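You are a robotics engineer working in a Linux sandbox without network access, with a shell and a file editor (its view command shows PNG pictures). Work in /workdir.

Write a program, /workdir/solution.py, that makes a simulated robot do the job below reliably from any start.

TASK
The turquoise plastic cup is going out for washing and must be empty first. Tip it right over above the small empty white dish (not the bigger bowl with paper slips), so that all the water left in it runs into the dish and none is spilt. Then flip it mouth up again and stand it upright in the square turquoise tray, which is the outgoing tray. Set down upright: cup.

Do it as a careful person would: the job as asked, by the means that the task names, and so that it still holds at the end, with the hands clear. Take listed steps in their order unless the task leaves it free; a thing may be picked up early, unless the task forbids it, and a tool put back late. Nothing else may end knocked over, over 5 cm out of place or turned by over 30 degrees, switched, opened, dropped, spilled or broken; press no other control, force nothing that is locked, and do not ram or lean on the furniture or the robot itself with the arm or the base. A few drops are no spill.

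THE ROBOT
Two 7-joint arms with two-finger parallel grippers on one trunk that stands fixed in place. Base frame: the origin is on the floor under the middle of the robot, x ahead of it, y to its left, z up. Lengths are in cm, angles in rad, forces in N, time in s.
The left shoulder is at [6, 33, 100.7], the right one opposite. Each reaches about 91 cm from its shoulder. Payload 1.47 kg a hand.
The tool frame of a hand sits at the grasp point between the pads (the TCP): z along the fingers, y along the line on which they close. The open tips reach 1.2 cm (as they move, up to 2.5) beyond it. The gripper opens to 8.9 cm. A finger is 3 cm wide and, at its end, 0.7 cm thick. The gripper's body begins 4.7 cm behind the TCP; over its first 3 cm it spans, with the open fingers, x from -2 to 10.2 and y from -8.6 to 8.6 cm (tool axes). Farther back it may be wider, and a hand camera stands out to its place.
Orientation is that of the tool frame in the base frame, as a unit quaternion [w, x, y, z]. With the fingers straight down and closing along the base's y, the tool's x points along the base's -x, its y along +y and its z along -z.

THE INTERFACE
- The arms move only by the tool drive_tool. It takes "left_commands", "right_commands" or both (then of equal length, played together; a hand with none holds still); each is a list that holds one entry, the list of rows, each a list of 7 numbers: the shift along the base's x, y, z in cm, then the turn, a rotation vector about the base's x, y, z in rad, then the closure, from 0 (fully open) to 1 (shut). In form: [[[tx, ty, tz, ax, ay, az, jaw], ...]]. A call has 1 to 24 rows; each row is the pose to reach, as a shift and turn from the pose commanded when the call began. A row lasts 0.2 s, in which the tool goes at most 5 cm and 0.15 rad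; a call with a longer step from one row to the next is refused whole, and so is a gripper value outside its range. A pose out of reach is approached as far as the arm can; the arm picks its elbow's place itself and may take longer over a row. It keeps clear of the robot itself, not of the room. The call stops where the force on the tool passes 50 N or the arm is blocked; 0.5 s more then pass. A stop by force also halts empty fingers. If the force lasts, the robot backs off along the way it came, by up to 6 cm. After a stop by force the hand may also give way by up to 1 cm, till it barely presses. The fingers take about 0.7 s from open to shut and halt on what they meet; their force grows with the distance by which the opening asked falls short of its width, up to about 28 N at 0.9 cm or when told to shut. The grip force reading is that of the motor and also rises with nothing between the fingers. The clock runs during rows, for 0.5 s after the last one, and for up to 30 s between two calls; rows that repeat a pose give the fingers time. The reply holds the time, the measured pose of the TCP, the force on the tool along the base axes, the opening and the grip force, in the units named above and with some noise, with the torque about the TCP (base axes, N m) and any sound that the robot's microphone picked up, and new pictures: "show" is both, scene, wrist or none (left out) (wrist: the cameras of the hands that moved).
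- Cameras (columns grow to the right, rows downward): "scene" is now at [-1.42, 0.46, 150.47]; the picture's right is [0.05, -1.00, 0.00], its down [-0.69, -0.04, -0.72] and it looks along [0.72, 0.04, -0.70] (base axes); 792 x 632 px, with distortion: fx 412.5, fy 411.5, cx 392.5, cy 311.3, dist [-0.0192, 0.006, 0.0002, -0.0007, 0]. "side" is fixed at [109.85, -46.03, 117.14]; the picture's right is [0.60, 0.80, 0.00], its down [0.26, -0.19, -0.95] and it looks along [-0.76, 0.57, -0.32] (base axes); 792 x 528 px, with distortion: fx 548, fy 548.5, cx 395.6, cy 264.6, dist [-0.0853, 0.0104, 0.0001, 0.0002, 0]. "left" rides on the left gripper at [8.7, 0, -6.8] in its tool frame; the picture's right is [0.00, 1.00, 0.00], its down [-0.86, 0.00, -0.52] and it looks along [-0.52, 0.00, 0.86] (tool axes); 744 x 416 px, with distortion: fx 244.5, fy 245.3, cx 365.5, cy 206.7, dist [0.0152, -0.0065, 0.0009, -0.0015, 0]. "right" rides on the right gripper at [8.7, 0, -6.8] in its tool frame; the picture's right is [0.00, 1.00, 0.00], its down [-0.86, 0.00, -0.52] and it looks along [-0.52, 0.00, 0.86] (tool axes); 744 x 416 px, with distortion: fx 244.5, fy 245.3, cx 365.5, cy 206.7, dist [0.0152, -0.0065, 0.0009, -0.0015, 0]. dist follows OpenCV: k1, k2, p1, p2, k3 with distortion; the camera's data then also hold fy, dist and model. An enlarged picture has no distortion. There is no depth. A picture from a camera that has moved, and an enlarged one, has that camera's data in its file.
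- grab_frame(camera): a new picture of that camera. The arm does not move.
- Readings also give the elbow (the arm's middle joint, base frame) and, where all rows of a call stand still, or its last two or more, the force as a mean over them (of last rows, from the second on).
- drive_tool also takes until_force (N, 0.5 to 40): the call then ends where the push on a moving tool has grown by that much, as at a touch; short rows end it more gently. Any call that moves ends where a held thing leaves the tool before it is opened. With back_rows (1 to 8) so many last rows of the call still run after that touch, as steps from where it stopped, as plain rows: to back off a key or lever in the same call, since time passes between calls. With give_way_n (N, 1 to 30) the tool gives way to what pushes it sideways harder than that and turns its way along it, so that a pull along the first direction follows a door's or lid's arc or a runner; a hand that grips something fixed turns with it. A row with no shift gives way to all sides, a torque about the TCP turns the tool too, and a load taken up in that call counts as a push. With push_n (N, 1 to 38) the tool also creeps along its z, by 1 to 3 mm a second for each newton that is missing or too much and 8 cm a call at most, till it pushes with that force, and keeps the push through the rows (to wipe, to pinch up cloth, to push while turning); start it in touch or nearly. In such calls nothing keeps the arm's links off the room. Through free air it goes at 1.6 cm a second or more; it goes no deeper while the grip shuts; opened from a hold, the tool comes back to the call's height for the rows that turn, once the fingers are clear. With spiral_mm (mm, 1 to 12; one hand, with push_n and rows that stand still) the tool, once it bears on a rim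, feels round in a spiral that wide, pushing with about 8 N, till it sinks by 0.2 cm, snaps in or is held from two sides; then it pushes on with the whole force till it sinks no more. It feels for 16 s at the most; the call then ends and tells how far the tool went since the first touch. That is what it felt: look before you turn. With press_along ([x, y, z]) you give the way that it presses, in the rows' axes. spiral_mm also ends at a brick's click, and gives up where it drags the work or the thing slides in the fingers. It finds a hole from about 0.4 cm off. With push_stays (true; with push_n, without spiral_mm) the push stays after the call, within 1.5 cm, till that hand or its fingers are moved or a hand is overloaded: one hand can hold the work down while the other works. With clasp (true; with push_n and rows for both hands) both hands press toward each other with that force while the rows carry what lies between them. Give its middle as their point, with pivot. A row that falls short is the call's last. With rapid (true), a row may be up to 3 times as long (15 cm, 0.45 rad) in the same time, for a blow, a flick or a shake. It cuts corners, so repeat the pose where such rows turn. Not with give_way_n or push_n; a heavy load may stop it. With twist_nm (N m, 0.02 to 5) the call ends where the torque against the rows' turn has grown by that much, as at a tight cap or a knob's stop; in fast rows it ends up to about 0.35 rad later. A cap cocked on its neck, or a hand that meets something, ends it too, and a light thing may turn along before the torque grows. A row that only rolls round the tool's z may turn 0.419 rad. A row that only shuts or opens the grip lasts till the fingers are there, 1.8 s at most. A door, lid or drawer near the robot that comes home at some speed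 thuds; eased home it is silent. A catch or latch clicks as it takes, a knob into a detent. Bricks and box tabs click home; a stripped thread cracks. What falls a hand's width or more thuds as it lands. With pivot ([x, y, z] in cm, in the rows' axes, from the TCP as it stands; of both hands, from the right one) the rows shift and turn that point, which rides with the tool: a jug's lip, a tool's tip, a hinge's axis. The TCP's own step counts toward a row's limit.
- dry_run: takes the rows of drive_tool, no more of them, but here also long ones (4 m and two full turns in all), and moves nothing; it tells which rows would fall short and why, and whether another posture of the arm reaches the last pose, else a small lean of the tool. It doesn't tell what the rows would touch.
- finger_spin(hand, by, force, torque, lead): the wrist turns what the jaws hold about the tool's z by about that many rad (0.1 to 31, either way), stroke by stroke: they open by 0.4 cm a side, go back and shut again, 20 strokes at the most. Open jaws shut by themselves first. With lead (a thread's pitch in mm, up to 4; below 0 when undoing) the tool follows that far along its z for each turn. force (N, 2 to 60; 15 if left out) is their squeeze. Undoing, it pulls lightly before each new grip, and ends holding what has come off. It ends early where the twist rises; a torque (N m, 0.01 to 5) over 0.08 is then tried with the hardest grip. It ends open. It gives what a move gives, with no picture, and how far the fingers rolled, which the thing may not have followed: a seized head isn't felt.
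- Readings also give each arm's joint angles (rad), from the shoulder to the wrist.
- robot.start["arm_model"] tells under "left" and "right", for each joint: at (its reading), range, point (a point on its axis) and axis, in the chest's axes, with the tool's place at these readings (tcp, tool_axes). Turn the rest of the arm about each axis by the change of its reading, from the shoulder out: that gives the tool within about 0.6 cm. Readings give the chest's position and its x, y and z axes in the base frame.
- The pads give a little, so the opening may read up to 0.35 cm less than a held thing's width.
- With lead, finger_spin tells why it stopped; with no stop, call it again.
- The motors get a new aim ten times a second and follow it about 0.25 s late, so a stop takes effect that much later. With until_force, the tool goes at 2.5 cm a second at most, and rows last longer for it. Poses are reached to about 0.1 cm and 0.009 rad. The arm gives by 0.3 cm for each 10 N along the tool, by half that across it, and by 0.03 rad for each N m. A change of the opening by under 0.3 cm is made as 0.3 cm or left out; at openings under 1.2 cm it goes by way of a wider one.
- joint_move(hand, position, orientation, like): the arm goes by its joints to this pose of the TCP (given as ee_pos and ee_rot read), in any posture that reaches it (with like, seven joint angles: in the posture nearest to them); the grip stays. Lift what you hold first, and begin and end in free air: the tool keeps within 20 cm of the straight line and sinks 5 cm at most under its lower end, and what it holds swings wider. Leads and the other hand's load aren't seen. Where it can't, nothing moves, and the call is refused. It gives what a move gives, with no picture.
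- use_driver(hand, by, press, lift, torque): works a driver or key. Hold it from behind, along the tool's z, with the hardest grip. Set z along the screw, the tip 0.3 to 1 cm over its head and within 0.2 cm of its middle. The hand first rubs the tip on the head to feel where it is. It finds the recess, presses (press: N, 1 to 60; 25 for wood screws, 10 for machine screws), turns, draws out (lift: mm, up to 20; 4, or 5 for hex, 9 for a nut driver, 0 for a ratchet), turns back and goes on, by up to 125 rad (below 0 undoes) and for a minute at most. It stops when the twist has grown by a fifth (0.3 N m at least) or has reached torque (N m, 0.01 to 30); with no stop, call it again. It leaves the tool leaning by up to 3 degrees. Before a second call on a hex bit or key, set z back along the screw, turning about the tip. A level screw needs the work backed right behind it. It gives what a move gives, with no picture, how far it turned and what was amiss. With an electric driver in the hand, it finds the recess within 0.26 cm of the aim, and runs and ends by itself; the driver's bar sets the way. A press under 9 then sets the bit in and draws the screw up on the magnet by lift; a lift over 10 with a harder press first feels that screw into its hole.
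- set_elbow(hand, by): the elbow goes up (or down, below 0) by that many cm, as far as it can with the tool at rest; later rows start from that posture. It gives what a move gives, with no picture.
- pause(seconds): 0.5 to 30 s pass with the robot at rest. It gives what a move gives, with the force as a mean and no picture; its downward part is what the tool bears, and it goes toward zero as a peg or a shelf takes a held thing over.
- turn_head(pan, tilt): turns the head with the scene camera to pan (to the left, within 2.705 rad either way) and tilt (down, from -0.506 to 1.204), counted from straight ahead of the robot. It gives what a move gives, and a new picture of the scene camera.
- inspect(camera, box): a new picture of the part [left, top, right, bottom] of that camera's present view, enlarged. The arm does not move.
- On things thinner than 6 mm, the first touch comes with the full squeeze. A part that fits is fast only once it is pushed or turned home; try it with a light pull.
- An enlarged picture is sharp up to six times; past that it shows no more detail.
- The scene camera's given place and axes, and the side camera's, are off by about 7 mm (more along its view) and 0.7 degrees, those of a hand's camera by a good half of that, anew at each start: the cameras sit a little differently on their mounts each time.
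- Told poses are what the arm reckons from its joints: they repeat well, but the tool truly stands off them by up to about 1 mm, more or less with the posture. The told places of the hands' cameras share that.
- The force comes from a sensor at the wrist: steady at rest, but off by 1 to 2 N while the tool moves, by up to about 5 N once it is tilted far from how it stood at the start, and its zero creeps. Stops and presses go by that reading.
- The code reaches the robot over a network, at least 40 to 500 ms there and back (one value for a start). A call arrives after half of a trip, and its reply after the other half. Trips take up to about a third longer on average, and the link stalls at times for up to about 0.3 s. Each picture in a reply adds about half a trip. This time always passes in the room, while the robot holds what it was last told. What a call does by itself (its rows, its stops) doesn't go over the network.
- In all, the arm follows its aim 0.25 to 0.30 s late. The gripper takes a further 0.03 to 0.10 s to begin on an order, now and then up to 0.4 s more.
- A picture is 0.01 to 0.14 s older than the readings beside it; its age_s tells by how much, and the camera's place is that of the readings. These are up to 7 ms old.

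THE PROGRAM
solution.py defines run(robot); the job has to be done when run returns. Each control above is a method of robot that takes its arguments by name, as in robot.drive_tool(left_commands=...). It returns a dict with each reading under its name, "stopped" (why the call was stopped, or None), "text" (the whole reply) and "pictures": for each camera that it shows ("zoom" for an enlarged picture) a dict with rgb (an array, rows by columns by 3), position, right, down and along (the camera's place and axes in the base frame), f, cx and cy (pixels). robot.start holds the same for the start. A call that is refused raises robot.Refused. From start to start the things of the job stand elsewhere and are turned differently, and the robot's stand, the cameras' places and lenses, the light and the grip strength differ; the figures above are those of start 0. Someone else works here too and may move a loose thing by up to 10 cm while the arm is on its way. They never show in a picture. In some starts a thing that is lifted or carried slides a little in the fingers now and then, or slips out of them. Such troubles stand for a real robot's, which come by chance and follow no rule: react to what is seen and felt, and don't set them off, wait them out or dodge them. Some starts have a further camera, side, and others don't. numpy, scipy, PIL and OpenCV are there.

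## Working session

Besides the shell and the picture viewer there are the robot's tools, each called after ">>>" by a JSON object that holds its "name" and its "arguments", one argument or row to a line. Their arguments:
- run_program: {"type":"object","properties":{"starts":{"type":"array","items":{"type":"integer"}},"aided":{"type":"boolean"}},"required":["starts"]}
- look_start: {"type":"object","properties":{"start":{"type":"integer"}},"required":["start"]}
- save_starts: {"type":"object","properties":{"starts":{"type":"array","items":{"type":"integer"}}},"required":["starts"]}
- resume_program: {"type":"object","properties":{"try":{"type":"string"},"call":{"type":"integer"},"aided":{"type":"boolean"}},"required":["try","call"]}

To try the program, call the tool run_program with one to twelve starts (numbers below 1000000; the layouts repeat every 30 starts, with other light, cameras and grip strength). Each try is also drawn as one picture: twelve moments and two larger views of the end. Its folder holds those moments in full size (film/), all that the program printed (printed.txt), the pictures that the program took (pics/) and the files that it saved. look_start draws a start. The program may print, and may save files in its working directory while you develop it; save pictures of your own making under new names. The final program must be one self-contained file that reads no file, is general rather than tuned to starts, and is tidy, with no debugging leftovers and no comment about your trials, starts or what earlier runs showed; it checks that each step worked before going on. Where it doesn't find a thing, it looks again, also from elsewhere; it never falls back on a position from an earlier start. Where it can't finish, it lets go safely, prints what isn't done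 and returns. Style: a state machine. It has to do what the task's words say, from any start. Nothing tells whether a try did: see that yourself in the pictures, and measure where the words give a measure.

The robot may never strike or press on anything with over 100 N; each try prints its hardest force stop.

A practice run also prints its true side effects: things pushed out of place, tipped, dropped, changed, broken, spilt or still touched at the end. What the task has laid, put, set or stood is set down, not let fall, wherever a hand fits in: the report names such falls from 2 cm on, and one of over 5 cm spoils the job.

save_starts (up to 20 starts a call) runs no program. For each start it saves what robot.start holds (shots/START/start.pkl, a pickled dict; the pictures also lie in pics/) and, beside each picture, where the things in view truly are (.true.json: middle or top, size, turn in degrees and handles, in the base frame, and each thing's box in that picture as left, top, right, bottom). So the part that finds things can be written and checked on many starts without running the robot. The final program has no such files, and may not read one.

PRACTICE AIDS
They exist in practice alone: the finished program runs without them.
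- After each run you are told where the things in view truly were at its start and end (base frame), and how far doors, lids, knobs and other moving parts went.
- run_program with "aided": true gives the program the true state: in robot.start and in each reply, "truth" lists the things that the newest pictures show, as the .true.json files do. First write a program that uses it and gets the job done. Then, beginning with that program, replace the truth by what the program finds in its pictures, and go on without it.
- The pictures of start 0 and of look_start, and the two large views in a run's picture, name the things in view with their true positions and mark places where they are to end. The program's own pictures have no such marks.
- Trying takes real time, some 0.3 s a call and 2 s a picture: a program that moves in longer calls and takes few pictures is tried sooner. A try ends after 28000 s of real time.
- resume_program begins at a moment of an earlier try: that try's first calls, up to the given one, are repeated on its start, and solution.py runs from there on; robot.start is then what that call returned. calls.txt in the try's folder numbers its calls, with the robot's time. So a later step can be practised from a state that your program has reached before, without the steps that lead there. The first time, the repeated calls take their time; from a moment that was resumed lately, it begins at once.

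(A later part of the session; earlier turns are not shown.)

```bash
cd /workdir && cat src/c_plan.py src/d_rig.py
```

```text
# ------------------------------------------------------------------------- planning

# The hand as balls in the tool frame: x, y, z, radius.
HAND_BALLS = np.array(
    [(0.0, side * y, z, r) for side in (-1, 1)
     for y, z, r in ((4.2, 0.3, 1.6), (4.6, -2.5, 1.7), (6.8, -5.8, 1.6), (2.6, -7.2, 2.9), (1.7, -11.5, 3.5))]
    + [(-4.2, 0, -9.2, 2.0), (-4.2, 0, -10.8, 2.0), (9.0, 0, -8.2, 2.2), (5.5, 0, -11.3, 1.0),
       (0, 0, -15.5, 4.0), (0, 0, -20.5, 4.0), (0, 0, -26.0, 4.2)])
LINK_RADII = np.array([4.5, 4.5, 4.6, 4.6, 4.8, 5.5, 7.0, 7.5])
BALL_RADII = np.r_[HAND_BALLS[:, 3], LINK_RADII]

POUR_HOLD, CARRY_HOLD = 6.0, 6.5       # the TCP above the cup's foot, to pour and just to carry
LOWEST_HOLD = 4.6                      # below this the hand comes too near the desk
GRIP_SHORT = 0.4                       # the TCP before the cup's axis
PITCHES = np.radians([15.0, 21.0, 28.0, 36.0])
PICK_UP_PITCHES = np.radians([-2.0, 6.0, 15.0, 25.0, 36.0, 48.0])
FOOT, MOUTH = Pose(np.zeros(3), np.eye(3)), Pose(CUP_HEIGHT * UP, turn(xyz(np.pi, 0, 0)))  # the cup's ends
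LEANS = (0.0, 0.08, 0.16, 0.24, 0.32)
AIMS = np.array([(0.0, 0.0), (-1.0, 0.0), (-2.0, 0.0), (1.5, 0.0), (0.0, 1.3), (1.3, 1.3)])
ASIDES = np.r_[np.zeros((1, 3)), ring(np.arange(16) * np.pi / 8, 13.0, 0.0)[0]]
WATCH = np.array([-0.15, -0.85, 0.0, 2.28, 0.28, 1.33, 2.45])  # the joints of an idle arm
STAND_OFF = 9.0                        # the open hand comes and goes this far along its z
HOVER_Z = 105.0                        # of the TCP, where the arm may swing freely
CARRY_Z = DISH_TOP_Z + 1.2             # of the cup's foot
RIGHTING_Z = 88.5                      # of the TCP, where a fallen cup can be turned upright
POUR_GAP = 1.5                         # between the dish's rim and the lowest part above it
WRIST_REACH = 64.9                     # from the shoulder, with the arm straight
ELBOW_OUT = 46.0                       # the links stay this near the robot's middle plane
MAST, MAST_ROOM = xyz(-3.0, 0.0, 0.0), 7.0  # the post that bears the head
SWING_FLOOR_Z = 91.0                   # a swing of the joints keeps the whole arm above this
BETWEEN_HANDS = xyz(58.0, 0.0, 0.0)
HANDOVER_COST = 5.0


class Arm:
    """The kinematics of one arm, for many postures at once."""

    def __init__(self, start, hand):
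        model = start["arm_model"][hand]
        chest = Pose(np.array(start["chest position"]), np.array(start["chest axes"]).T)
        self.hand = hand
        self.zero = np.array(model["at"])
        self.low, self.high = np.array(model["range"]).T
        self.points = chest.place + apply(chest.axes, model["point"])
        self.axes = unit(apply(chest.axes, model["axis"]))
        self.tool = within(chest, Pose(model["tcp"], Rotation.from_matrix(np.transpose(model["tool_axes"])).as_matrix()))
        self.cross = np.cross(np.eye(3), self.axes[:, None])
        self.shoulder = self.points[0]
        self.mirror = -np.sign(self.shoulder[1])

    def forward(self, joints):
        """The tool's pose, and a point and the axis of each joint."""
        change = (joints - self.zero)[..., None, None]
        turns = np.eye(3) + np.sin(change) * self.cross + (1 - np.cos(change)) * (self.cross @ self.cross)
        frame = Pose(np.zeros((len(joints), 3)), np.tile(np.eye(3), (len(joints), 1, 1)))
        points, axes = np.empty((2, len(joints), 7, 3))
        for k in range(7):
            points[:, k], axes[:, k] = frame.place + frame.axes @ self.points[k], frame.axes @ self.axes[k]
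            turned = frame.axes @ turns[:, k]
            frame = Pose(points[:, k] - turned @ self.points[k], turned)
        return within(frame, self.tool), points, axes

    def solve(self, joints, goal, rounds):
        """Go toward the goal by the least joint motion, as the robot's own drive does."""
        for _ in range(rounds):
            tool, points, axes = self.forward(joints)
            error = np.c_[goal.place - tool.place, 20.0 * turn_between(tool.axes, goal.axes)]
            rates = np.concatenate([np.cross(axes, tool.place[:, None] - points), 20.0 * axes], -1)
            gram = np.swapaxes(rates, 1, 2) @ rates + 0.5 * np.eye(6)
            step = (rates @ np.linalg.solve(gram, error[..., None]))[..., 0]
            joints = joints + step / np.maximum(1.0, np.abs(step).max(-1, keepdims=True) / 0.4)
        return joints

    def balls(self, tool, points, axes):
        """The middles of the balls that stand for the hand and the arm."""
        wrist, elbow = points[:, 5], points[:, 3]
        back = -self.mirror * axes[:, 4]
        links = [wrist + 4.0 * axes[:, 5], wrist - 4.0 * axes[:, 5], wrist + 6.0 * back, wrist + 12.0 * back,
                 wrist + 18.0 * back, (wrist + 18.0 * back + elbow) / 2, elbow, (elbow + self.shoulder) / 2]
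        hand = tool.place[:, None] + HAND_BALLS[:, :3] @ np.swapaxes(tool.axes, 1, 2)
        return np.concatenate([hand, np.stack(links, 1)], 1)

    def balls_at(self, joints):
        return self.balls(*self.forward(joints[None]))[0]

    def seeds(self, place):
        """First guesses of postures with the hand level, for all ways of the elbow and the wrist."""
        bearing = self.mirror * self.bearing(place)
        return np.array([(bearing + swing, 0.9, -1.2 * swing, 1.7, roll, bend, -roll)
                         for swing in (-0.35, 0.15, 0.65) for roll in np.linspace(-2.5, 2.5, 5)
                         for bend in (-0.6, 0.7)])

    def bearing(self, place):
        return np.arctan2(place[..., 1] - self.shoulder[1], place[..., 0] - self.shoulder[0])


def upright(place, heading):
    return Pose(place + 0.0 * xyz(heading, 0, 0), turn(xyz(0, 0, heading)))


def facing(cup, toward):
    """The cup's frame, turned about its axis so that x points as nearly as it can toward a direction."""
    axis = cup.axes[..., 2]
    across = unit(np.cross(axis, toward))
    return Pose(cup.place, np.stack(np.broadcast_arrays(np.cross(across, axis), across, axis), -1))


def lying(spot, heading):
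    """The frame of a cup that lies on its side at a spot, with x downward."""
    tilt = np.arctan2(1.0, CUP_FLARE)
    cup = fallen(tilt * np.cos(heading), tilt * np.sin(heading))
    return facing(Pose(spot + cup.place, cup.axes), -UP)


def side_hold(pitch, height):
    """The tool's pose in the cup's frame: from behind, camera up, dipping by the pitch."""
    level = np.array([[0.0, 0.0, 1.0], [0.0, -1.0, 0.0], [1.0, 0.0, 0.0]])
    return Pose(xyz(-GRIP_SHORT, 0.0 * pitch, height), turn(xyz(0, pitch, 0)) @ level)


def leaning(hold, lean):
    """The hold with the cup leant forward on the edge of its foot, which raises the wrist."""
    axes, edge = turn(xyz(0, lean, 0)), xyz(CUP_FOOT_R, 0, 0)
    return within(Pose(edge - axes @ edge, axes), hold)


def stood_off(tool):
    return Pose(tool.place - STAND_OFF * tool.axes[..., 2], tool.axes)


def underside(tool):
    """The height of the hand's lowest part."""
    return (tool.place[..., 2:] + tool.axes[..., 2, :] @ HAND_BALLS[:, :3].T - HAND_BALLS[:, 3]).min(-1)


def carrying(place, heading, hold):
    return within(at_height(upright(place, heading), CARRY_Z - np.minimum(underside(hold), 0.0)), hold)


def pouring(dish, way, hold, tilt):
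    """The tool's pose with the cup tipped to one side by tilt, its lip low over the dish.

    The hand keeps its heading.  The lip stays a little before the dish's middle, since the
    stream leaves it with some speed; the way's aim shifts it along the heading and toward that
    side.  Its aside takes the emptied cup off the dish while the mouth comes up.
    """
    heading, side, aim = way["pour_heading"], way["side"], way["aim"]
    dish = dish + smooth(np.interp(tilt, np.radians([10, 115]), [1.0, 0.0])) * way["aside"]
    tipped = turn(xyz(side * tilt, 0, 0))
    pointing = (tipped @ hold.axes)[..., 2]
    yaw = turn(xyz(0, 0, heading - np.arctan2(pointing[..., 1], pointing[..., 0])))
    axes = yaw @ tipped
    before = np.interp(tilt, np.radians([0, 45, 70, 120, 180]), [-1.0, 1.0, 1.4, 1.0, 3.0])
    lip = dish + apply(yaw, xyz(aim[..., 0], side * (before - aim[..., 1]), 0))
    foot = lip - apply(axes, xyz(0, -side * CUP_RIM_R, CUP_HEIGHT))
    tool = within(Pose(foot * (1, 1, 0), axes), hold)
    lowest_cup = min(-CUP_FOOT_R * np.sin(tilt), CUP_HEIGHT * np.cos(tilt) - CUP_RIM_R * np.sin(tilt))
    rise = DISH_TOP_Z + POUR_GAP - np.minimum(underside(tool), lowest_cup)
    return Pose(tool.place + xyz(0, 0, rise), tool.axes)


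class Ways(dict):
    """Candidate motions side by side: every entry is an array with one row for each."""

    @classmethod
    def holding(cls, hold, joints, leans=(0.0,)):
        """Ways that begin in this posture, with the cup held so and leant by one of the leans."""
        leans = np.array(leans)
        hold = leaning(hold, leans)
        return cls(cost=20.0 * leans, lean=leans, joints=np.tile(joints, (len(leans), 1)),
                   hold_place=hold.place, hold_axes=hold.axes)

    @classmethod
    def open(cls, height, pitches=PITCHES, end=FOOT):
        """Ways whose posture and pitch are still open, with the hold this far from an end of the cup."""
        hold = within(end, side_hold(pitches, height))
        return cls(cost=4.0 * np.abs(pitches - PITCHES[0]), hold_place=hold.place, hold_axes=hold.axes)

    @property
    def count(self):
        return len(self["cost"])

    @property
    def hold(self):
        return Pose(self["hold_place"], self["hold_axes"])

    def take(self, rows):
        return Ways({name: column[rows] for name, column in self.items()})

    def branch(self, **choices):
        ways = self
        for name, values in choices.items():
            count = ways.count
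            ways = ways.take(np.repeat(np.arange(count), len(values)))
            ways[name] = np.asarray(values)[np.tile(np.arange(len(values)), count)]
        return ways

    def best(self, count, alike=0.6):
        """The cheapest ways, and of those whose joints are now alike only one."""
        order = np.argsort(self["cost"])
        kinds = np.c_[self["joints"] / alike, self["hold_axes"][:, 2] / 0.02][order].round()
        return self.take(order[np.sort(np.unique(kinds, axis=0, return_index=True)[1])][:count])

    def cheapest(self):
        return self.take(self["cost"].argmin()) if self.count else None


def cheapest_of(ways):
    return min((way for way in ways if way is not None), key=lambda way: way["cost"], default=None)


def short_of(value, wanted):
    return np.maximum(wanted - value, 0.0) ** 2


class Planner:
    """Plays candidate motions of one arm through and rates them."""

    def __init__(self, arm, desk, dish, tray, other_balls):
        self.arm, self.desk, self.dish, self.tray, self.other_balls = arm, desk, dish, tray, other_balls

    def bareness(self, spots):
        """How much more room than it needs a cup would have at spots of the mat."""
        desk = self.desk
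        return np.min([desk.lookup(desk.mat, spots) - 5.0, desk.lookup(desk.to_tall, spots) - 12.0,
                       apart(spots, self.dish) - 13.0, apart(spots, self.tray) - 14.0], axis=0)

    def free_spots(self):
        """Bare spots of the mat, well apart, the likeliest to suit both hands first."""
        cells = self.desk.cells[::3, ::3].reshape(-1, 3)
        cells = cells[self.bareness(cells) > 0.0]
        spots = []
        for cell in cells[np.argsort(apart(cells, BETWEEN_HANDS))]:
            if all(apart(cell, spot) > 7.0 for spot in spots):
                spots.append(cell)
        return spots[:10]

    def strain(self, joints, goal=None, hold=None):
        """What a posture costs for nearness to things and to the arm's limits; inf if it won't do."""
        arm, desk = self.arm, self.desk
        tool, points, axes = arm.forward(joints)
        balls = arm.balls(tool, points, axes)

        def from_post(place, radius, top):
            return np.hypot(np.maximum(apart(balls, place) - radius, 0), np.maximum(balls[..., 2] - top, 0))

        others = np.linalg.norm(balls[:, 4::2, None] - self.other_balls[4::2], axis=-1) - BALL_RADII[4::2]
        room = np.min([balls[..., 2] - MAT_Z, from_post(self.dish, DISH_R + 0.4, DISH_TOP_Z),
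                       from_post(self.tray, 1.35 * TRAY_HALF, TRAY_TOP_Z),
                       desk.lookup(desk.to_tall, balls) - 1.0], axis=0) - BALL_RADII
        room = np.minimum(room.min(-1), (others.min(-1) - BALL_RADII[4::2]).min(-1) - 3.0)
        room = np.minimum(room, (from_post(arm.shoulder, 8.0, arm.shoulder[2] + 8.0) - BALL_RADII)[:, :-5].min(-1))
        room = np.minimum(room, (apart(balls, MAST) - MAST_ROOM - BALL_RADII).min(-1))
        room = np.minimum(room, ELBOW_OUT - np.abs(balls[..., 1]).max(-1))
        if hold is not None:
            middle = within(within(tool, inverse(hold)), Pose(CUP_MIDDLE, np.eye(3))).place
            room = np.minimum(room, desk.lookup(desk.to_tall, middle) - CUP_RIM_R - 2.5)
        clutter = (desk.lookup(desk.to_low, balls) - BALL_RADII).min(-1)
        slack = np.minimum(joints - arm.low, arm.high - joints).min(-1)
        spare = WRIST_REACH - np.linalg.norm(points[:, 5] - arm.shoulder, axis=-1)
        cost = (short_of(room, 2.5) + 0.1 * short_of(clutter, 2.0) + 20.0 * short_of(slack, 0.3)
                + 0.5 * short_of(spare, 2.5) + 0.1 * joints[:, 2] ** 2)
        works = (room > 0.4) & (slack > 0.04) & (spare > 0.15)
        if goal is not None:
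            works &= np.linalg.norm(goal.place - tool.place, axis=-1) < 0.3
            works &= np.linalg.norm(turn_between(tool.axes, goal.axes), axis=-1) < 0.02
        return np.where(works, cost, np.inf)

    def play(self, ways, goal_of, steps, laden=True):
        """Follow goal_of(ways, share) from share 0 to 1, and keep the ways that get through."""
        ways = Ways(ways, worst=0.0 * ways["cost"])
        for step in range(1, steps + 1):
            if not ways.count:
                break
            goal = goal_of(ways, step / steps)
            joints = self.arm.solve(ways["joints"], goal, 4)
            jump = np.abs(joints - ways["joints"]).max(-1)
            cost = self.strain(joints, goal, ways.hold if laden else None) + 10.0 * short_of(-jump, -0.45)
            ways.update(joints=joints, worst=np.maximum(ways["worst"], cost), cost=ways["cost"] + 0.1 * jump)
            ways = ways.take(np.isfinite(cost) & (jump < 0.9))
        return Ways(ways, cost=ways["cost"] + ways["worst"])

    def go(self, ways, end_of, steps, laden=True):
        """Play straight moves from where the ways are to the poses end_of(ways)."""
        if not ways.count:
            return ways
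        here, end = self.arm.forward(ways["joints"])[0], end_of(ways)
        ways = Ways(ways, a=here.place, b=here.axes, c=end.place, d=end.axes)
        return self.play(ways, lambda w, share: between(Pose(w["a"], w["b"]), Pose(w["c"], w["d"]), share),
                         steps, laden)

    def enter(self, ways, pose_of, place):
        """Give open ways all the postures in which the tool has the pose pose_of(ways), near a place."""
        ways = ways.branch(joints=self.arm.seeds(place))
        joints = (self.arm.solve(ways["joints"], pose_of(ways), 25) + np.pi) % (2 * np.pi) - np.pi
        works = np.isfinite(self.strain(joints, pose_of(ways), ways.hold)) & (joints[:, 1] > 0.0)
        return Ways(ways, joints=joints).take(works).best(500, 0.35)

    def leave(self, ways, pose_of):
        """Continue ways that end at the cup: draw back, rise and check the swing home."""
        ways = self.go(ways, lambda w: stood_off(pose_of(w)), 3, laden=False)
        ways = self.go(ways, lambda w: at_height(stood_off(pose_of(w)), HOVER_Z), 5, laden=False)
        if ways.count:
            swing = np.concatenate([WATCH + share * (ways["joints"] - WATCH) for share in np.arange(1, 8) / 8])
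            lowest = (self.arm.balls(*self.arm.forward(swing))[..., 2] - BALL_RADII).min(-1)
            strain = np.where(lowest > SWING_FLOOR_Z, self.strain(swing), np.inf)
            ways["cost"] = ways["cost"] + strain.reshape(7, -1).max(0)
        return ways.take(np.isfinite(ways["cost"]))

    def carry(self, ways, place, heading):
        """Bring the cup over a place, at any heading.  Open ways take any posture there."""
        def above(w):
            return carrying(place, w[heading], w.hold)

        ways = ways.branch(askew=np.radians(np.arange(-66.0, 67.0, 4.0 if "lean" in ways else 12.0)))
        ways.update({heading: self.arm.bearing(place) + ways["askew"], "cost": ways["cost"] + 0.2 * ways["askew"] ** 2})
        return self.go(ways, above, 10) if "joints" in ways else self.enter(ways, above, place)

    def pour(self, ways):
        """Continue ways that hold the cup: over to the dish, right over and back."""
        def tipped(w, share):
            return pouring(self.dish, w, w.hold, share * np.pi)

        nearer = self.dish + 2.0 * unit((self.arm.shoulder - self.dish) * (1, 1, 0))
        ways = self.carry(ways, nearer, "pour_heading").branch(side=(-1.0, 1.0), aim=AIMS, aside=ASIDES[:1])
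        ways["cost"] = ways["cost"] + 0.6 * (ways["aim"] ** 2).sum(-1)
        ways = ways.take(np.abs(ways["joints"][:, 6] + self.arm.mirror * ways["side"] * np.pi) < 4.2)
        ways = self.go(ways, lambda w: tipped(w, 0.0), 1)
        ways = self.play(Ways(ways, before=ways["joints"]), tipped, 12)
        return Ways(ways, joints=ways["before"]).best(120)

    def flip(self, ways, poured, tilt):
        """Continue ways that hold the cup tipped as it was poured: turn it up, ending over bare mat."""
        ways = ways.branch(aside=ASIDES, **{name: [poured[name]] for name in ("pour_heading", "side", "aim")})
        spots = self.dish + ways["aside"]
        ways["cost"] = 0.15 * apart(spots, self.tray) + 0.1 * short_of(self.bareness(spots), 0.0)
        return self.play(ways, lambda w, share: pouring(self.dish, w, w.hold, (1.0 - share) * tilt), 14)

    def put(self, ways, place, heading="put_heading"):
        """Continue ways that hold the cup: stand it at the place, let go, draw back and swing home."""
        def standing(w):
            return within(upright(place, w[heading]), w.hold)

        ways = self.carry(ways, place, heading)
        ways = self.leave(self.go(Ways(ways, before=ways["joints"]), standing, 2), standing)
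        return Ways(ways, joints=ways["before"], hover=ways["joints"])

    def fetch(self, ways, cup):
        """Begin ways by fetching the standing cup, which is putting it there played backward."""
        ways = self.put(Ways(ways, after=ways["joints"]), cup, "grasp_heading")
        toward = xyz(np.cos(ways["grasp_heading"]), np.sin(ways["grasp_heading"]), 0.0)
        return Ways(ways, joints=ways["after"], entry=ways["hover"], toward=toward).best(80)

    def pick_up(self, ways, cup):
        """Begin open ways by taking a fallen cup and raising it as it is."""
        def grasping(w):
            return within(facing(cup, w["toward"]), w.hold)

        ways = ways.branch(toward=ring(np.arange(24) * np.pi / 12, 1.0, 0.0)[0] @ cup.axes.T)
        ways = self.enter(ways.take(underside(grasping(ways)) > MAT_Z), grasping, cup.place)
        ways = self.leave(Ways(ways, before=ways["joints"]), grasping)
        ways = Ways(ways, joints=ways["before"], entry=ways["joints"]).best(60)
        return self.go(ways, lambda w: at_height(grasping(w), RIGHTING_Z), 2)

    def right_up(self, cup):
        """The best way to pick up a fallen cup, turn it upright in the air and go on."""
        ways = self.pick_up(Ways.open(POUR_HOLD, PICK_UP_PITCHES), cup)
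        return self.finish(self.carry(ways, cup.place, "level_heading").best(80))

    def lay_down(self, cup):
        """The best way to take a fallen cup by its foot end and lay it on its side within easy reach."""
        def laying(w):
            return within(lying(w["spot"], w["lay_heading"]), w.hold)

        ways = self.pick_up(Ways.open(POUR_HOLD, PICK_UP_PITCHES, MOUTH), cup).best(20)
        ways = ways.branch(spot=np.reshape(self.free_spots(), (-1, 3)), lay_heading=np.arange(12) * np.pi / 6)
        ways["cost"] = ways["cost"] + 0.2 * ways["spot"][:, 0] + np.cos(ways["lay_heading"])
        ways = self.go(ways, lambda w: at_height(laying(w), RIGHTING_Z), 12)
        return self.leave(self.go(ways, laying, 2), laying).cheapest()

    def finish(self, ways):
        """The best of the ways, ending in the tray or else, at a price, in a handover."""
        ends = [self.put(ways, self.tray).cheapest(), Ways(ways, cost=ways["cost"] + HANDOVER_COST).cheapest()]
        return cheapest_of(ends)

# --------------------------------------------------------------------------- moving

ROW_CM, ROW_RAD, MOST_ROWS = 4.6, 0.13, 23
OPEN_WIDTH = 8.9


class Setback(Exception):
    """A step did not go as it should."""


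def row_lengths(first, second):
    """How many rows the step from one pose to another needs."""
    return max(np.linalg.norm(second.place - first.place) / ROW_CM,
               np.linalg.norm(turn_between(first.axes, second.axes)) / ROW_RAD)


def eased(first, second, count):
    """Poses of a straight move that begins and ends gently."""
    return [between(first, second, share) for share in smooth(np.arange(1, count + 1) / count)]


class Readings(dict):
    """What the robot told at one moment."""

    def tool(self, hand):
        w, x, y, z = self[f"{hand}_ee_rot"]
        return Pose(np.array(self[f"{hand}_ee_pos"], float), Rotation.from_quat([x, y, z, w]).as_matrix())

    def joints(self, hand):
        return np.array(self[f"{hand}_joint angles"], float)

    def width(self, hand):
        return self[f"{hand}_gripper_width"]

    def pinch(self, hand):
        return self[f"{hand}_finger_force"]


class Rig:
    """The robot's controls in terms of poses and views."""

    def __init__(self, robot):
        self.robot = robot
        self.now = Readings(robot.start)
        self.arms = {hand: Arm(robot.start, hand) for hand in HANDS}
        self.openings = dict.fromkeys(HANDS, OPEN_WIDTH)
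        self.mounts = {}
        self.mat_colours = {}

    def call(self, control, **arguments):
        """Run a control.  Returns why it stopped early, if it did."""
        try:
            reply = getattr(self.robot, control)(**arguments)
        except self.robot.Refused as refusal:
            raise Setback(f"{control} was refused: {refusal}") from refusal
        self.now = Readings({**self.now, **reply})
        return reply.get("stopped")

    def drive(self, hand, poses, **options):
        here, closure = self.now.tool(hand), 1.0 - self.openings[hand] / OPEN_WIDTH
        rows = [np.r_[pose.place - here.place, turn_between(here.axes, pose.axes), closure].tolist() for pose in poses]
        return self.call("drive_tool", **{f"{hand}_commands": [rows]}, **options)

    def follow(self, hand, poses):
        """Go through the poses, a row or more for each, and check that the hand kept to them."""
        rows, last = [], self.now.tool(hand)
        for pose in poses:
            count = int(row_lengths(last, pose)) + 1
            rows += [between(last, pose, (k + 1) / count) for k in range(count)]
            last = pose
        for first in range(0, len(rows), MOST_ROWS):
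            part = rows[first:first + MOST_ROWS]
            stopped, here = self.drive(hand, part), self.now.tool(hand)
            if stopped:
                raise Setback(stopped)
            if np.linalg.norm(here.place - part[-1].place) > 1.0 or row_lengths(here, part[-1]) > 0.8:
                raise Setback(f"the {hand} hand fell short of its pose")

    def move(self, hand, goal, speed=0.9):
        """Go straight to a pose, at no more than this share of the top speed."""
        here = self.now.tool(hand)
        count = 1.5 * row_lengths(here, goal) / speed + 1
        legs = int(np.ceil(count / MOST_ROWS))
        for leg in range(legs):
            ends = between(here, goal, leg / legs), between(here, goal, (leg + 1) / legs)
            self.follow(hand, eased(*ends, int(np.ceil(count / legs))))

    def swing(self, hand, joints):
        """Go to a posture by the joints, in legs short enough to keep to their straight line."""
        first = self.now.joints(hand)
        if np.abs(joints - first).max() < 0.05:
            return
        legs = int(np.abs(joints - first)[:6].max() / 1.5) + 1
        for like in np.linspace(first, joints, legs + 1)[1:]:
            pose = self.arms[hand].forward(like[None])[0]
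            x, y, z, w = Rotation.from_matrix(pose.axes[0]).as_quat().tolist()
            stopped = self.call("joint_move", hand=hand, position=pose.place[0].tolist(),
                                orientation=[w, x, y, z], like=like.tolist())
            if stopped:
                raise Setback(stopped)

    def grip(self, hand, opening):
        self.openings[hand] = min(opening, OPEN_WIDTH)
        self.drive(hand, 3 * [self.now.tool(hand)])

    def snap(self, camera):
        """The readings with a new picture of the camera."""
        self.call("grab_frame", camera=camera)
        return self.now

    def view(self, camera, moment):
        """The camera's view at a moment, with the robot's own parts left out."""
        view = View(moment["pictures"][camera])
        for hand, arm in self.arms.items():
            if hand == camera:
                view.remount(moment.tool(hand), self.mounts[hand])
                hide_hand(view, moment.tool(hand), moment.width(hand))
            else:
                hide_balls(view, arm.balls_at(moment.joints(hand)), BALL_RADII)
        view.mat = self.mat_colours[camera] = view.mat_colour(self.mat_colours.get(camera, MAT_COLOUR))
        return view
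```

```bash
cd /workdir && cat src/e_job.py; cat dev/wrap.py; cat build.sh devbuild.sh
```

```text
# -------------------------------------------------------------------------- the job

FOOTPRINT = {"cup": 6.5, "dish": 7.0, "tray": 7.5}

# Postures that look down on the desk: from above its middle, from nearer, from farther out.
LOOKOUTS = np.array([(0.27, 0.35, 0.0, 1.27, 0.0, 1.52, -2.87),
                     (0.25, -0.2, 0.0, 1.85, 0.0, 1.45, -2.89),
                     (0.25, 0.62, 0.0, 0.88, 0.0, 1.55, -2.89)])
TILTS = np.radians(np.r_[np.arange(0.0, 28.0, 4.0), np.arange(28.0, 124.0, 2.5), np.linspace(126.0, 180.0, 11)])
CARRY_SPEED = 0.45
SQUEEZE = 0.32             # the fingers are asked to close by about this much more than they can
FIRM_N = 8.0               # the least pinch of a sound grip
WIDTH_ERROR = 0.38         # the opening on a cup that is held as planned is right to within this
FINGER_PLAY = 0.7          # between a pad and the cup that it lets go of
MOVED = 1.5                # a thing seen this far from its place calls for a new plan
TRUST = 0.4                # of a lesser difference, which is partly error, this share is believed
SLID = 0.5                 # a cup that has slid this far in the fingers calls for a new plan
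DRAIN_S = 3.0
TOUCH_N = 4.0
ON_RIM = 1.2               # a cup that touches this far above the mat has met the tray's rim
MOST_VISITS = 16           # of any one state, before the job is given up


def other(hand):
    return HANDS[1 - HANDS.index(hand)]


def grip_width(height):
    """What the fingers read on the cup at this height of the TCP."""
    return 2 * (CUP_FOOT_R + CUP_FLARE * height) + 0.15


def around(place, reach):
    return [(middle - reach, middle + reach) for middle in place[:2]]


def tilt_of(cup):
    return np.arccos(np.clip(cup.axes[2, 2], -1.0, 1.0))


def mouth_of(cup):
    return cup.place + CUP_HEIGHT * cup.axes[:, 2]


def moved_by(first, second):
    return max(apart(first.place, second.place), apart(mouth_of(first), mouth_of(second)))


class Job:
    """The state machine.  Each state is a method that returns the next state, or None at the end."""

    def __init__(self, robot):
        self.rig = Rig(robot)
        self.kinds = {"cup": CUP, "dish": DISH, "tray": TRAY}
        self.poses = {}       # of the things, as last seen
        self.biases = {}      # what a camera at rest misjudges a thing's place by
        self.desk = None
        self.hand = None      # the one at work; the other watches
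        self.way = None       # its plan
        self.hold = None      # its tool's pose in the cup's frame, while it has the cup
        self.width = None     # and its opening when that was last known
        self.emptied = False
        self.dropped = False  # the cup came to where it is by a fall

    def run(self):
        state, visits = self.survey, Counter()
        while state is not None:
            visits[state] += 1
            if visits[state] > MOST_VISITS:
                state = self.give_up
            try:
                state = state()
            except Setback as setback:
                print(f"{state.__name__}: {setback}")
                state = self.recover

    # ---- what is known

    @property
    def tool(self):
        return self.rig.now.tool(self.hand)

    @property
    def held(self):
        """The pose of the cup in the hand."""
        return within(self.tool, inverse(self.hold))

    @property
    def dish(self):
        return self.poses["dish"].place

    @property
    def tray(self):
        return xyz(*self.poses["tray"].place[:2], TRAY_FLOOR_Z)

    def has_fallen(self):
        return self.kinds["cup"] is not CUP

    def has_slid(self):
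        """Whether the cup sits otherwise in the fingers than when the way was planned."""
        return np.linalg.norm(leaning(self.hold, self.way["lean"]).place - self.way.hold.place) > SLID

    def is_delivered(self):
        in_tray = apart(self.poses["cup"].place, self.tray) < TRAY_HALF - CUP_FOOT_R + 0.5
        return in_tray and self.emptied and not self.dropped and not self.has_fallen()

    def raising(self):
        """The state that raises the held cup, by the kind of way that was planned."""
        if "lay_heading" in self.way:
            return self.lay_down
        if "level_heading" in self.way:
            return self.right_up
        return self.turn_up if "side" in self.way and tilt_of(self.held) > 0.5 else self.lift

    # ---- sensing

    def squeeze(self, least_width):
        """Tighten the fingers until they press on the cup; False if they get to the least width.

        They are never told to shut, which would wedge the tapered cup out of them.
        """
        rig, hand = self.rig, self.hand
        while rig.now.pinch(hand) < FIRM_N and least_width < rig.now.width(hand) < rig.openings[hand] + 2 * SQUEEZE:
            rig.grip(hand, rig.openings[hand] - SQUEEZE)
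        return rig.now.width(hand) > least_width

    def feel(self):
        """Keep hold of the cup and follow its sliding: the opening tells how far up it the fingers are."""
        if not self.squeeze(grip_width(0.0)):
            self.let_go(dropped=True)
            raise Setback("the cup has left the fingers")
        width = self.rig.now.width(self.hand)
        self.hold = Pose(self.hold.place + (width - self.width) / (2 * CUP_FLARE) * UP, self.hold.axes)
        self.width = width

    def look(self, camera):
        """A new view.  Away from the tray, whose colour it shares, it also shows how the cup is held."""
        if self.hold is None:
            return self.rig.view(camera, self.rig.snap(camera))
        self.feel()
        view = self.rig.view(camera, self.rig.snap(camera))
        if camera == self.hand and apart(self.held.place, self.tray) > 13.0:
            cup = held_cup(view, self.held)
            self.hold = self.hold if cup is None else within(inverse(cup), self.tool)
        return view.without(cup_hull(self.held))

    def search(self, name, views, area=WORK_AREA, least_seen=0.4):
        """Look for one thing, with what could be mistaken for it or stand before it left out."""
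        if name == "cup" and "dish" in self.poses:
            views = [view.outside(self.dish) for view in views]
        if name == "cup" and "tray" in self.poses:
            views = [view.without(tray_hull(self.poses["tray"])) for view in views]
        elif name != "cup" and "cup" in self.poses and self.hold is None:
            views = [view.without(cup_hull(self.poses["cup"])) for view in views]
        return find(views, self.kinds[name], area, least_seen)

    def identify(self, name, views):
        """Find a thing anywhere on the desk.  Once it has been handled, the cup may have fallen over."""
        if name == "cup" and self.hand is not None:
            self.kinds[name] = FALLEN_CUP
            cup = self.search(name, views)
            if cup is not None and tilt_of(cup) > 0.25:
                self.kinds[name] = as_it_lies(cup)
                return cup
            self.kinds[name] = CUP
        return self.search(name, views)

    def locate(self, *names):
        """Find things anew, with more cameras where one is hidden or seems to have moved.

        Returns for each how far it is from where it was, or None if no camera shows it.
        """
        views, found, open_names = {}, {}, names
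        for camera in (self.hand, other(self.hand), "scene"):
            views[camera] = self.look(camera)
            for name in open_names:
                usable = [view if source == self.hand else view.shifted(-self.biases[source, name])
                          for source, view in views.items() if source == self.hand or (source, name) in self.biases]
                match = self.search(name, usable, around(self.poses[name].place, 14.0), 0.55)
                if match is not None:
                    found[name] = match
            moves = {name: moved_by(match, self.poses[name]) for name, match in found.items()}
            open_names = [name for name in names if moves.get(name, np.inf) > MOVED]
            if not open_names:
                break
        for name, match in found.items():
            old, trust = self.poses[name].place, 1.0 if moves[name] > MOVED else TRUST
            self.poses[name] = Pose(old + trust * (match.place - old), match.axes)
        return [moves.get(name) for name in names]

    # ---- planning

    def planner(self, hand):
        return Planner(self.rig.arms[hand], self.desk, self.dish, self.tray, self.rig.arms[other(hand)].balls_at(WATCH))

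    def from_here(self, leans=(0.0,)):
        return Ways.holding(self.hold, self.rig.now.joints(self.hand), leans)

    def rest_of_job(self, hand):
        """Ways for a hand to go on with the cup, wherever it will have fetched it."""
        if self.emptied:
            return self.planner(hand).put(Ways.open(CARRY_HOLD), self.tray).best(120)
        return self.planner(hand).pour(Ways.open(POUR_HOLD))

    def best_way(self, hand):
        """How a hand best takes the cup, so that it can do the rest."""
        planner, cup = self.planner(hand), self.poses["cup"]
        if self.has_fallen():
            return planner.right_up(cup) or planner.lay_down(cup)
        fetched = planner.fetch(self.rest_of_job(hand), cup.place)
        return fetched.cheapest() if self.emptied else planner.finish(fetched)

    def grasp_pose(self):
        return within(facing(self.poses["cup"], self.way["toward"]), self.way.hold)

    def pour_pose(self, tilt):
        return pouring(self.dish, self.way, self.hold, tilt)

    # ---- acting

    def park(self, hand):
        tool = self.rig.now.tool(hand)
        if tool.place[2] < HOVER_Z - 1.0:
            self.rig.move(hand, at_height(tool, HOVER_Z))
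        self.rig.swing(hand, WATCH)

    def tip(self, tilts):
        """Roll the cup through the tilts, a part at a time so as to follow its sliding."""
        for part in np.array_split(tilts, len(tilts) // 20 + 1):
            self.feel()
            self.rig.follow(self.hand, [self.pour_pose(tilt) for tilt in part])

    def bring_over(self, place, speed):
        """Bring the cup, as it now sits in the fingers, over the place where it is to stand."""
        hold = leaning(self.hold, self.way["lean"])
        self.rig.move(self.hand, carrying(place, self.way["put_heading"], hold), speed)

    def carry_to_mat(self, spots):
        """Bring the cup over the first of the spots to which there is a way; False if there is none."""
        for spot in spots:
            way = self.planner(self.hand).put(self.from_here(LEANS), spot).cheapest()
            if way is not None:
                self.way = way
                self.bring_over(spot, CARRY_SPEED)
                self.look(self.hand)
                self.bring_over(spot, 0.3)
                return True
        return False

    def lower(self):
        """Go straight down until the cup is felt to touch.  Returns how far above the mat it then is."""
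        def gap():
            return cup_hull(self.held)[:, 2].min() - MAT_Z

        depths = gap() - np.r_[np.linspace(gap(), min(gap(), 1.2), 8)[1:], np.linspace(1.0, -2.0, 16)]
        poses = [Pose(self.tool.place - depth * UP, self.tool.axes) for depth in np.maximum(depths, 0.0)]
        touched = self.rig.drive(self.hand, poses, until_force=TOUCH_N)
        self.feel()
        if not touched:
            raise Setback("the cup did not touch down")
        return gap()

    def let_go(self, dropped):
        self.poses["cup"] = upright(xyz(*self.held.place[:2], MAT_Z), 0.0)
        self.hold, self.dropped = None, dropped

    # ---- the states

    def survey(self):
        """Find the three things and what else stands about, from one lookout after another."""
        rig = self.rig
        moments = {hand: [rig.snap(hand)] for hand in HANDS}
        for lookout in LOOKOUTS:
            views = []
            for hand in HANDS:
                rig.swing(hand, lookout)
            for hand in HANDS:
                moments[hand] = [moments[hand][-1], rig.snap(hand)]
                if hand not in rig.mounts:
                    rig.mounts[hand] = mount_error([moment["pictures"][hand] for moment in moments[hand]],
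                                                   moments[hand][0].tool(hand))
                views += [rig.view(hand, moment) for moment in moments[hand]]
            missing = set(self.kinds)
            for name in ("tray", "cup", "dish", "tray"):
                found = self.identify(name, views) if name in missing else None
                if found is not None:
                    self.poses[name] = found
                    missing.remove(name)
            if "cup" not in missing:
                missing -= {name for name, pose in self.poses.items()
                            if apart(pose.place, self.poses["cup"].place) < FOOTPRINT[name] + CUP_HEIGHT}
            if not missing:
                self.desk = Desk(views, [(pose.place + pose.axes @ CUP_MIDDLE, FOOTPRINT[name])
                                         for name, pose in self.poses.items()])
                return self.take_watch
        print("Not found on the desk:", ", ".join(sorted(missing)))
        return self.give_up

    def take_watch(self):
        """Park both arms, and learn how the things look from there and from the head."""
        for hand in HANDS:
            self.park(hand)
        if self.is_delivered():
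            return self.finish
        if self.has_fallen() and not self.emptied:
            print("The cup fell over before it was emptied, so its water is not all in the dish.")
        self.biases = {}
        for camera, most in (("left", 2.5), ("right", 2.5), ("scene", 5.5)):
            view = self.look(camera)
            for name, pose in self.poses.items():
                found = self.search(name, [view], around(pose.place, most + 5.0))
                if found is not None and apart(found.place, pose.place) < most:
                    self.biases[camera, name] = found.place - pose.place
        return self.plan

    def plan(self):
        """Choose the hand and its way."""
        ways = {hand: self.best_way(hand) for hand in HANDS}
        self.way = cheapest_of(ways.values())
        if self.way is None:
            print("Neither hand has a clear way.")
            return self.give_up
        self.hand = next(hand for hand in HANDS if ways[hand] is self.way)
        return self.approach

    def approach(self):
        """Come down behind the cup and put the open fingers round it, looking at every stop."""
        rig, hand = self.rig, self.hand
        rig.swing(hand, self.way["entry"])
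        if max(move or 0.0 for move in self.locate("cup", "dish", "tray")) > MOVED:
            return self.start_over
        rig.move(hand, stood_off(self.grasp_pose()))
        cup, = self.locate("cup")
        if cup is None:
            raise Setback("the cup is not where it was")
        if cup > MOVED:
            return self.start_over
        rig.move(hand, stood_off(self.grasp_pose()), 0.3)
        rig.move(hand, self.grasp_pose(), 0.35)
        return self.grasp

    def grasp(self):
        """Centre the fingers on the cup and close them."""
        rig, hand = self.rig, self.hand
        expected = facing(self.poses["cup"], self.way["toward"])
        cup = held_cup(self.look(hand), expected)
        if cup is not None and np.linalg.norm(mouth_of(cup) - mouth_of(expected)) < MOVED:
            self.poses["cup"] = Pose(expected.place + mouth_of(cup) - mouth_of(expected), expected.axes)
            rig.move(hand, self.grasp_pose(), 0.2)
            width = grip_width(self.way.hold.place[2])
            rig.grip(hand, width - SQUEEZE)
            if self.squeeze(width - WIDTH_ERROR) and rig.now.width(hand) < width + WIDTH_ERROR:
                self.hold, self.width = self.way.hold, rig.now.width(hand)
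                return self.raising()
            rig.grip(hand, OPEN_WIDTH)
        rig.move(hand, stood_off(self.tool), 0.4)
        raise Setback("the cup is not between the fingers")

    def right_up(self):
        """Raise the fallen cup and turn it upright."""
        self.kinds["cup"] = CUP
        self.rig.move(self.hand, at_height(self.tool, RIGHTING_Z), CARRY_SPEED)
        self.rig.move(self.hand, carrying(self.poses["cup"].place, self.way["level_heading"], self.hold))
        return self.route

    def lay_down(self):
        """Raise the fallen cup and bring it over the mat, turned so that it can be picked up better."""
        laying = within(lying(self.way["spot"], self.way["lay_heading"]), self.hold)
        self.rig.move(self.hand, at_height(self.tool, RIGHTING_Z), CARRY_SPEED)
        self.rig.move(self.hand, at_height(laying, RIGHTING_Z))
        self.rig.move(self.hand, at_height(laying, laying.place[2] + 3.0))
        return self.set_down

    def lift(self):
        """Bring the cup upright to the height at which it is carried."""
        heading = np.arctan2(-self.held.axes[0, 1], self.held.axes[1, 1])
        self.rig.move(self.hand, carrying(self.held.place, heading, self.hold), 0.25)
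        return self.route

    def route(self):
        """With the cup in hand, look at what comes next and plan the way there."""
        self.locate("tray" if self.emptied else "dish")
        if tilt_of(self.held) > 0.1 or self.held.place[2] < CARRY_Z - 0.6:
            return self.lift
        if self.hold.place[2] < LOWEST_HOLD:
            return self.regrip
        planner = self.planner(self.hand)
        if self.emptied:
            self.way = planner.put(self.from_here(LEANS[:2]), self.tray).cheapest()
        else:
            self.way = planner.finish(planner.pour(self.from_here()))
        if self.way is None:
            return self.regrip
        return self.carry_to_tray if self.emptied else self.carry_to_dish

    def carry_to_dish(self):
        self.rig.move(self.hand, self.pour_pose(0.0), CARRY_SPEED)
        dish, = self.locate("dish")
        return self.route if (dish or 0.0) > MOVED or self.has_slid() else self.pour

    def pour(self):
        """Tip the cup slowly right over, and let it drain."""
        self.tip(TILTS)
        self.rig.call("pause", seconds=DRAIN_S)
        self.feel()
        if tilt_of(self.held) < np.radians(165.0):
            raise Setback("the cup did not go right over")
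        self.emptied = True
        return self.turn_up

    def turn_up(self):
        """Flip the cup mouth up again.  Once empty, it leaves the filled dish as it turns."""
        tilt = tilt_of(self.held)
        if self.emptied:
            self.way = self.planner(self.hand).flip(self.from_here(), self.way, tilt).cheapest() or self.way
        self.tip(np.linspace(tilt, 0.0, int(tilt / 0.09) + 2))
        return self.route

    def carry_to_tray(self):
        self.bring_over(self.tray, CARRY_SPEED)
        tray, = self.locate("tray")
        if (tray or 0.0) > MOVED or self.has_slid():
            return self.route
        self.bring_over(self.tray, 0.3)
        return self.set_down

    def regrip(self):
        """Carry the cup to a bare spot of the mat from which a new hold, by either hand, can do the rest."""
        rests = {hand: self.rest_of_job(hand) for hand in HANDS}
        if self.carry_to_mat(spot for spot in self.planner(self.hand).free_spots()
                             if any(self.planner(hand).fetch(rests[hand], spot).count for hand in HANDS)):
            return self.set_down
        print("There is no spot on the mat from which the cup can go on.")
        return self.give_up

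    def set_down(self):
        """Lower the cup until it rests.  If it meets the tray's rim, it is taken anew from the mat."""
        if self.lower() > ON_RIM and apart(self.held.place, self.tray) < 2 * TRAY_HALF:
            self.lift()
            return self.regrip
        return self.release

    def release(self):
        """Let go, with the fingers spread no more than needed, draw back and park."""
        rig, hand = self.rig, self.hand
        self.let_go(dropped=False)
        rig.grip(hand, rig.now.width(hand) + 2 * FINGER_PLAY)
        rig.move(hand, stood_off(self.tool), 0.4)
        rig.grip(hand, OPEN_WIDTH)
        self.park(hand)
        return self.survey if self.has_fallen() else self.check

    def check(self):
        """See that the cup stands where it was put."""
        cup, _ = self.locate("cup", "tray")
        if cup is None:
            raise Setback("the cup is not seen standing")
        return self.finish if self.is_delivered() else self.plan

    def start_over(self):
        self.park(self.hand)
        return self.plan

    def recover(self):
        """After a setback, go on with the cup if it is still held, else look for it afresh."""
        if self.hold is not None:
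            self.rig.call("pause", seconds=1.0)
            self.feel()
            return self.raising()
        if self.hand is not None:
            self.rig.grip(self.hand, OPEN_WIDTH)
            self.park(self.hand)
        return self.survey

    def give_up(self):
        """Put the cup down if it is still held, and get the hands clear, whichever of the steps fail."""
        def to_mat():
            self.raising()()
            if not self.has_fallen():
                self.carry_to_mat(self.planner(self.hand).free_spots())

        for step in (to_mat, self.lower, self.release):
            with suppress(Setback):
                if self.hold is not None:
                    step()
        for hand in HANDS:
            with suppress(Setback):
                self.park(hand)
        print("Not done: the cup is not standing in the tray" + ("." if self.emptied else ", and it is not emptied."))

    def finish(self):
        print("Done: the cup is empty and stands in the tray.")


def run(robot):
    Job(robot).run()


# ======== development wrapper (not part of the final program)
import pickle as _pk, time as _tm, traceback as _tb
np.set_printoptions(precision=2, suppress=True, linewidth=220)
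_SLIDE = False; _LOG = []; _REC = []; _TR = {}
def _l(*a): _LOG.append(" ".join(str(x) for x in a))
_NAMES = {"brush water cup": "cup", "white sorting dish": "dish", "scrap tray": "tray"}
def _truth(reply, tag):
    for t in reply.get("truth") or []:
        n = _NAMES.get(t.get("name"))
        if n and ("centre" in t or "top" in t):
            p = np.array(t.get("centre") or t["top"], float)
            if n in _TR and n != "cup" and np.linalg.norm(p[:2] - _TR[n][0][:2]) > 0.5: _l("   !! MOVED", n, _TR[n][0], p, tag)
            _TR[n] = (p, t)
_call = Rig.call
def _call2(self, control, **k):
    try: r = _call(self, control, **k)
    except Setback as e: _l("   REFUSED", control, e); raise
    job = self.job; now = self.now
    if control == "grab_frame":
        _truth(now, k["camera"])
        _REC.append(dict(camera=k["camera"], now={a: b for a, b in now.items() if a != "text"}, hold=job.hold and tuple(job.hold), hand=job.hand,
                         places={n: p.place for n, p in job.poses.items()}, poses={n: (p.place, p.axes) for n, p in job.poses.items()}, mounts=dict(self.mounts), state=job.state_name, truth={n: v[1] for n, v in _TR.items()}))
    else:
        h = k.get("hand") or next((x for x in HANDS if x + "_commands" in k), job.hand)
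        _l("     ", control, h, "t", now.get("time_s"), now[h + "_ee_pos"], now.joints(h), "w", now.width(h), now[h + "_finger_force"], "F", now[h + "_contact_force"], r or "",
           *[v for a, v in now.items() if "sound" in a or "heard" in a])
        if _SLIDE and job.state_name in ("pour", "turn_up") and now.get("truth") is not None:
            q = self.robot.grab_frame(camera=h); _truth(q, "x"); t = now.tool(h); c = _TR["cup"]
            _l("   cup in tool", (c[0] - t.place) @ t.axes, "tilt true", c[1].get("tilt"), "est %.0f" % np.degrees(tilt_of(job.held)), {a: b for a, b in c[1].items() if a not in ("name", "box", "size", "centre", "yaw", "tilt")})
    return r
Rig.call = _call2
def _state(name):
    f = getattr(Job, name)
    def g(self):
        self.state_name = name; t0 = _tm.process_time(); _l(name.upper())
        try: r = f(self)
        except Setback as e: _l("   SETBACK", e); raise
        if name in ("plan", "route", "regrip", "turn_up") and self.way is not None:
            w = self.way
            _l("   way", self.hand, "cpu %.1f" % (_tm.process_time() - t0), "cost %.2f" % w["cost"], "pitch %.0f" % np.degrees(np.arcsin(-w["hold_axes"][2, 2])),
               *["%s %.0f" % (k, np.degrees(w[k])) for k in ("grasp_heading", "level_heading", "lay_heading", "pour_heading", "put_heading") if k in w], *["%s %s" % (k, w[k]) for k in ("side", "aim", "aside", "spot", "entry", "before") if k in w])
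        if name in ("survey", "take_watch"):
            _l("   places", *["%s %s" % (n, p[:2] if n not in _TR else p[:2] - _TR[n][0][:2]) for n, p in ((n, q.place + q.axes @ CUP_MIDDLE) for n, q in self.poses.items())], "cup axis", self.poses["cup"].axes[:, 2] if "cup" in self.poses else None, _TR.get("cup", (0, 0))[1], self.rig.mounts if name == "survey" else {k: v[:2] for k, v in self.biases.items()})
        return r
    g.__name__ = name
    setattr(Job, name, g)
for _n in "survey take_watch plan approach grasp right_up lay_down lift route carry_to_dish pour turn_up carry_to_tray regrip set_down release check start_over recover give_up finish".split():
    _state(_n)
_locate = Job.locate
def _locate2(self, *names, **k):
    n0 = len(_REC); r = _locate(self, *names, **k)
    _l("   locate", [x["camera"] for x in _REC[n0:]], *["%s moved %s at %s err %s;" % (n, m if m is None else "%.2f" % m, self.poses[n].place[:2], (self.poses[n].place + self.poses[n].axes @ CUP_MIDDLE)[:2] - _TR[n][0][:2] if n in _TR else "") for n, m in zip(names, r)])
    if self.hold is not None:
        c = self.held; mid = c.place + 0.5 * CUP_HEIGHT * c.axes[:, 2]
        _l("   hold", self.hold.place, "pitch %.1f" % np.degrees(np.arcsin(-self.hold.axes[2, 2])), *(("err", mid - _TR["cup"][0], {a: b for a, b in _TR["cup"][1].items() if a not in ("name", "box", "size", "centre")}) if "cup" in _TR else ()))
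    return r
Job.locate = _locate2
def run(robot):
    job = Job(robot); job.rig.job = job; job.state_name = ""
    _truth(robot.start, "start")
    try: job.run()
    except Exception: print(_tb.format_exc()[-900:]); _l(_tb.format_exc())
    open("log.txt", "w").write("\n".join(_LOG) + "\n")
    _pk.dump(dict(start={a: b for a, b in robot.start.items() if a != "pictures"}, rec=_REC, desk=job.desk and job.desk.__dict__), open("rec.pkl", "wb"))
_DROP = True
if _DROP:
    _ctt = Job.carry_to_tray
    def carry_to_tray(self):
        if not hasattr(self, "did_drop"):
            self.did_drop = True
            rng = np.random.default_rng(int(abs(self.tray[0] * 1e4)))
            goal = carrying(self.tray, self.way["put_heading"], self.way.hold)
            gap = rng.uniform(4.0, 7.5); share = 1 - gap / apart(goal.place, self.tool.place)
            self.rig.move(self.hand, between(self.tool, goal, share), 0.6)
            w = self.rig.openings[self.hand]; self.rig.grip(self.hand, OPEN_WIDTH); self.rig.grip(self.hand, w)
            _l("   TESTDROP", gap)
            raise Setback("test drop")
        return _ctt(self)
    Job.carry_to_tray = carry_to_tray
#!/bin/bash
cd /workdir; cat src/[a-z]_*.py > ${1:-solution.py}
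#!/bin/bash
cd /workdir; ./build.sh dev/sol.py; cat dev/sol.py dev/wrap.py > solution.py; python3 -m py_compile solution.py
```

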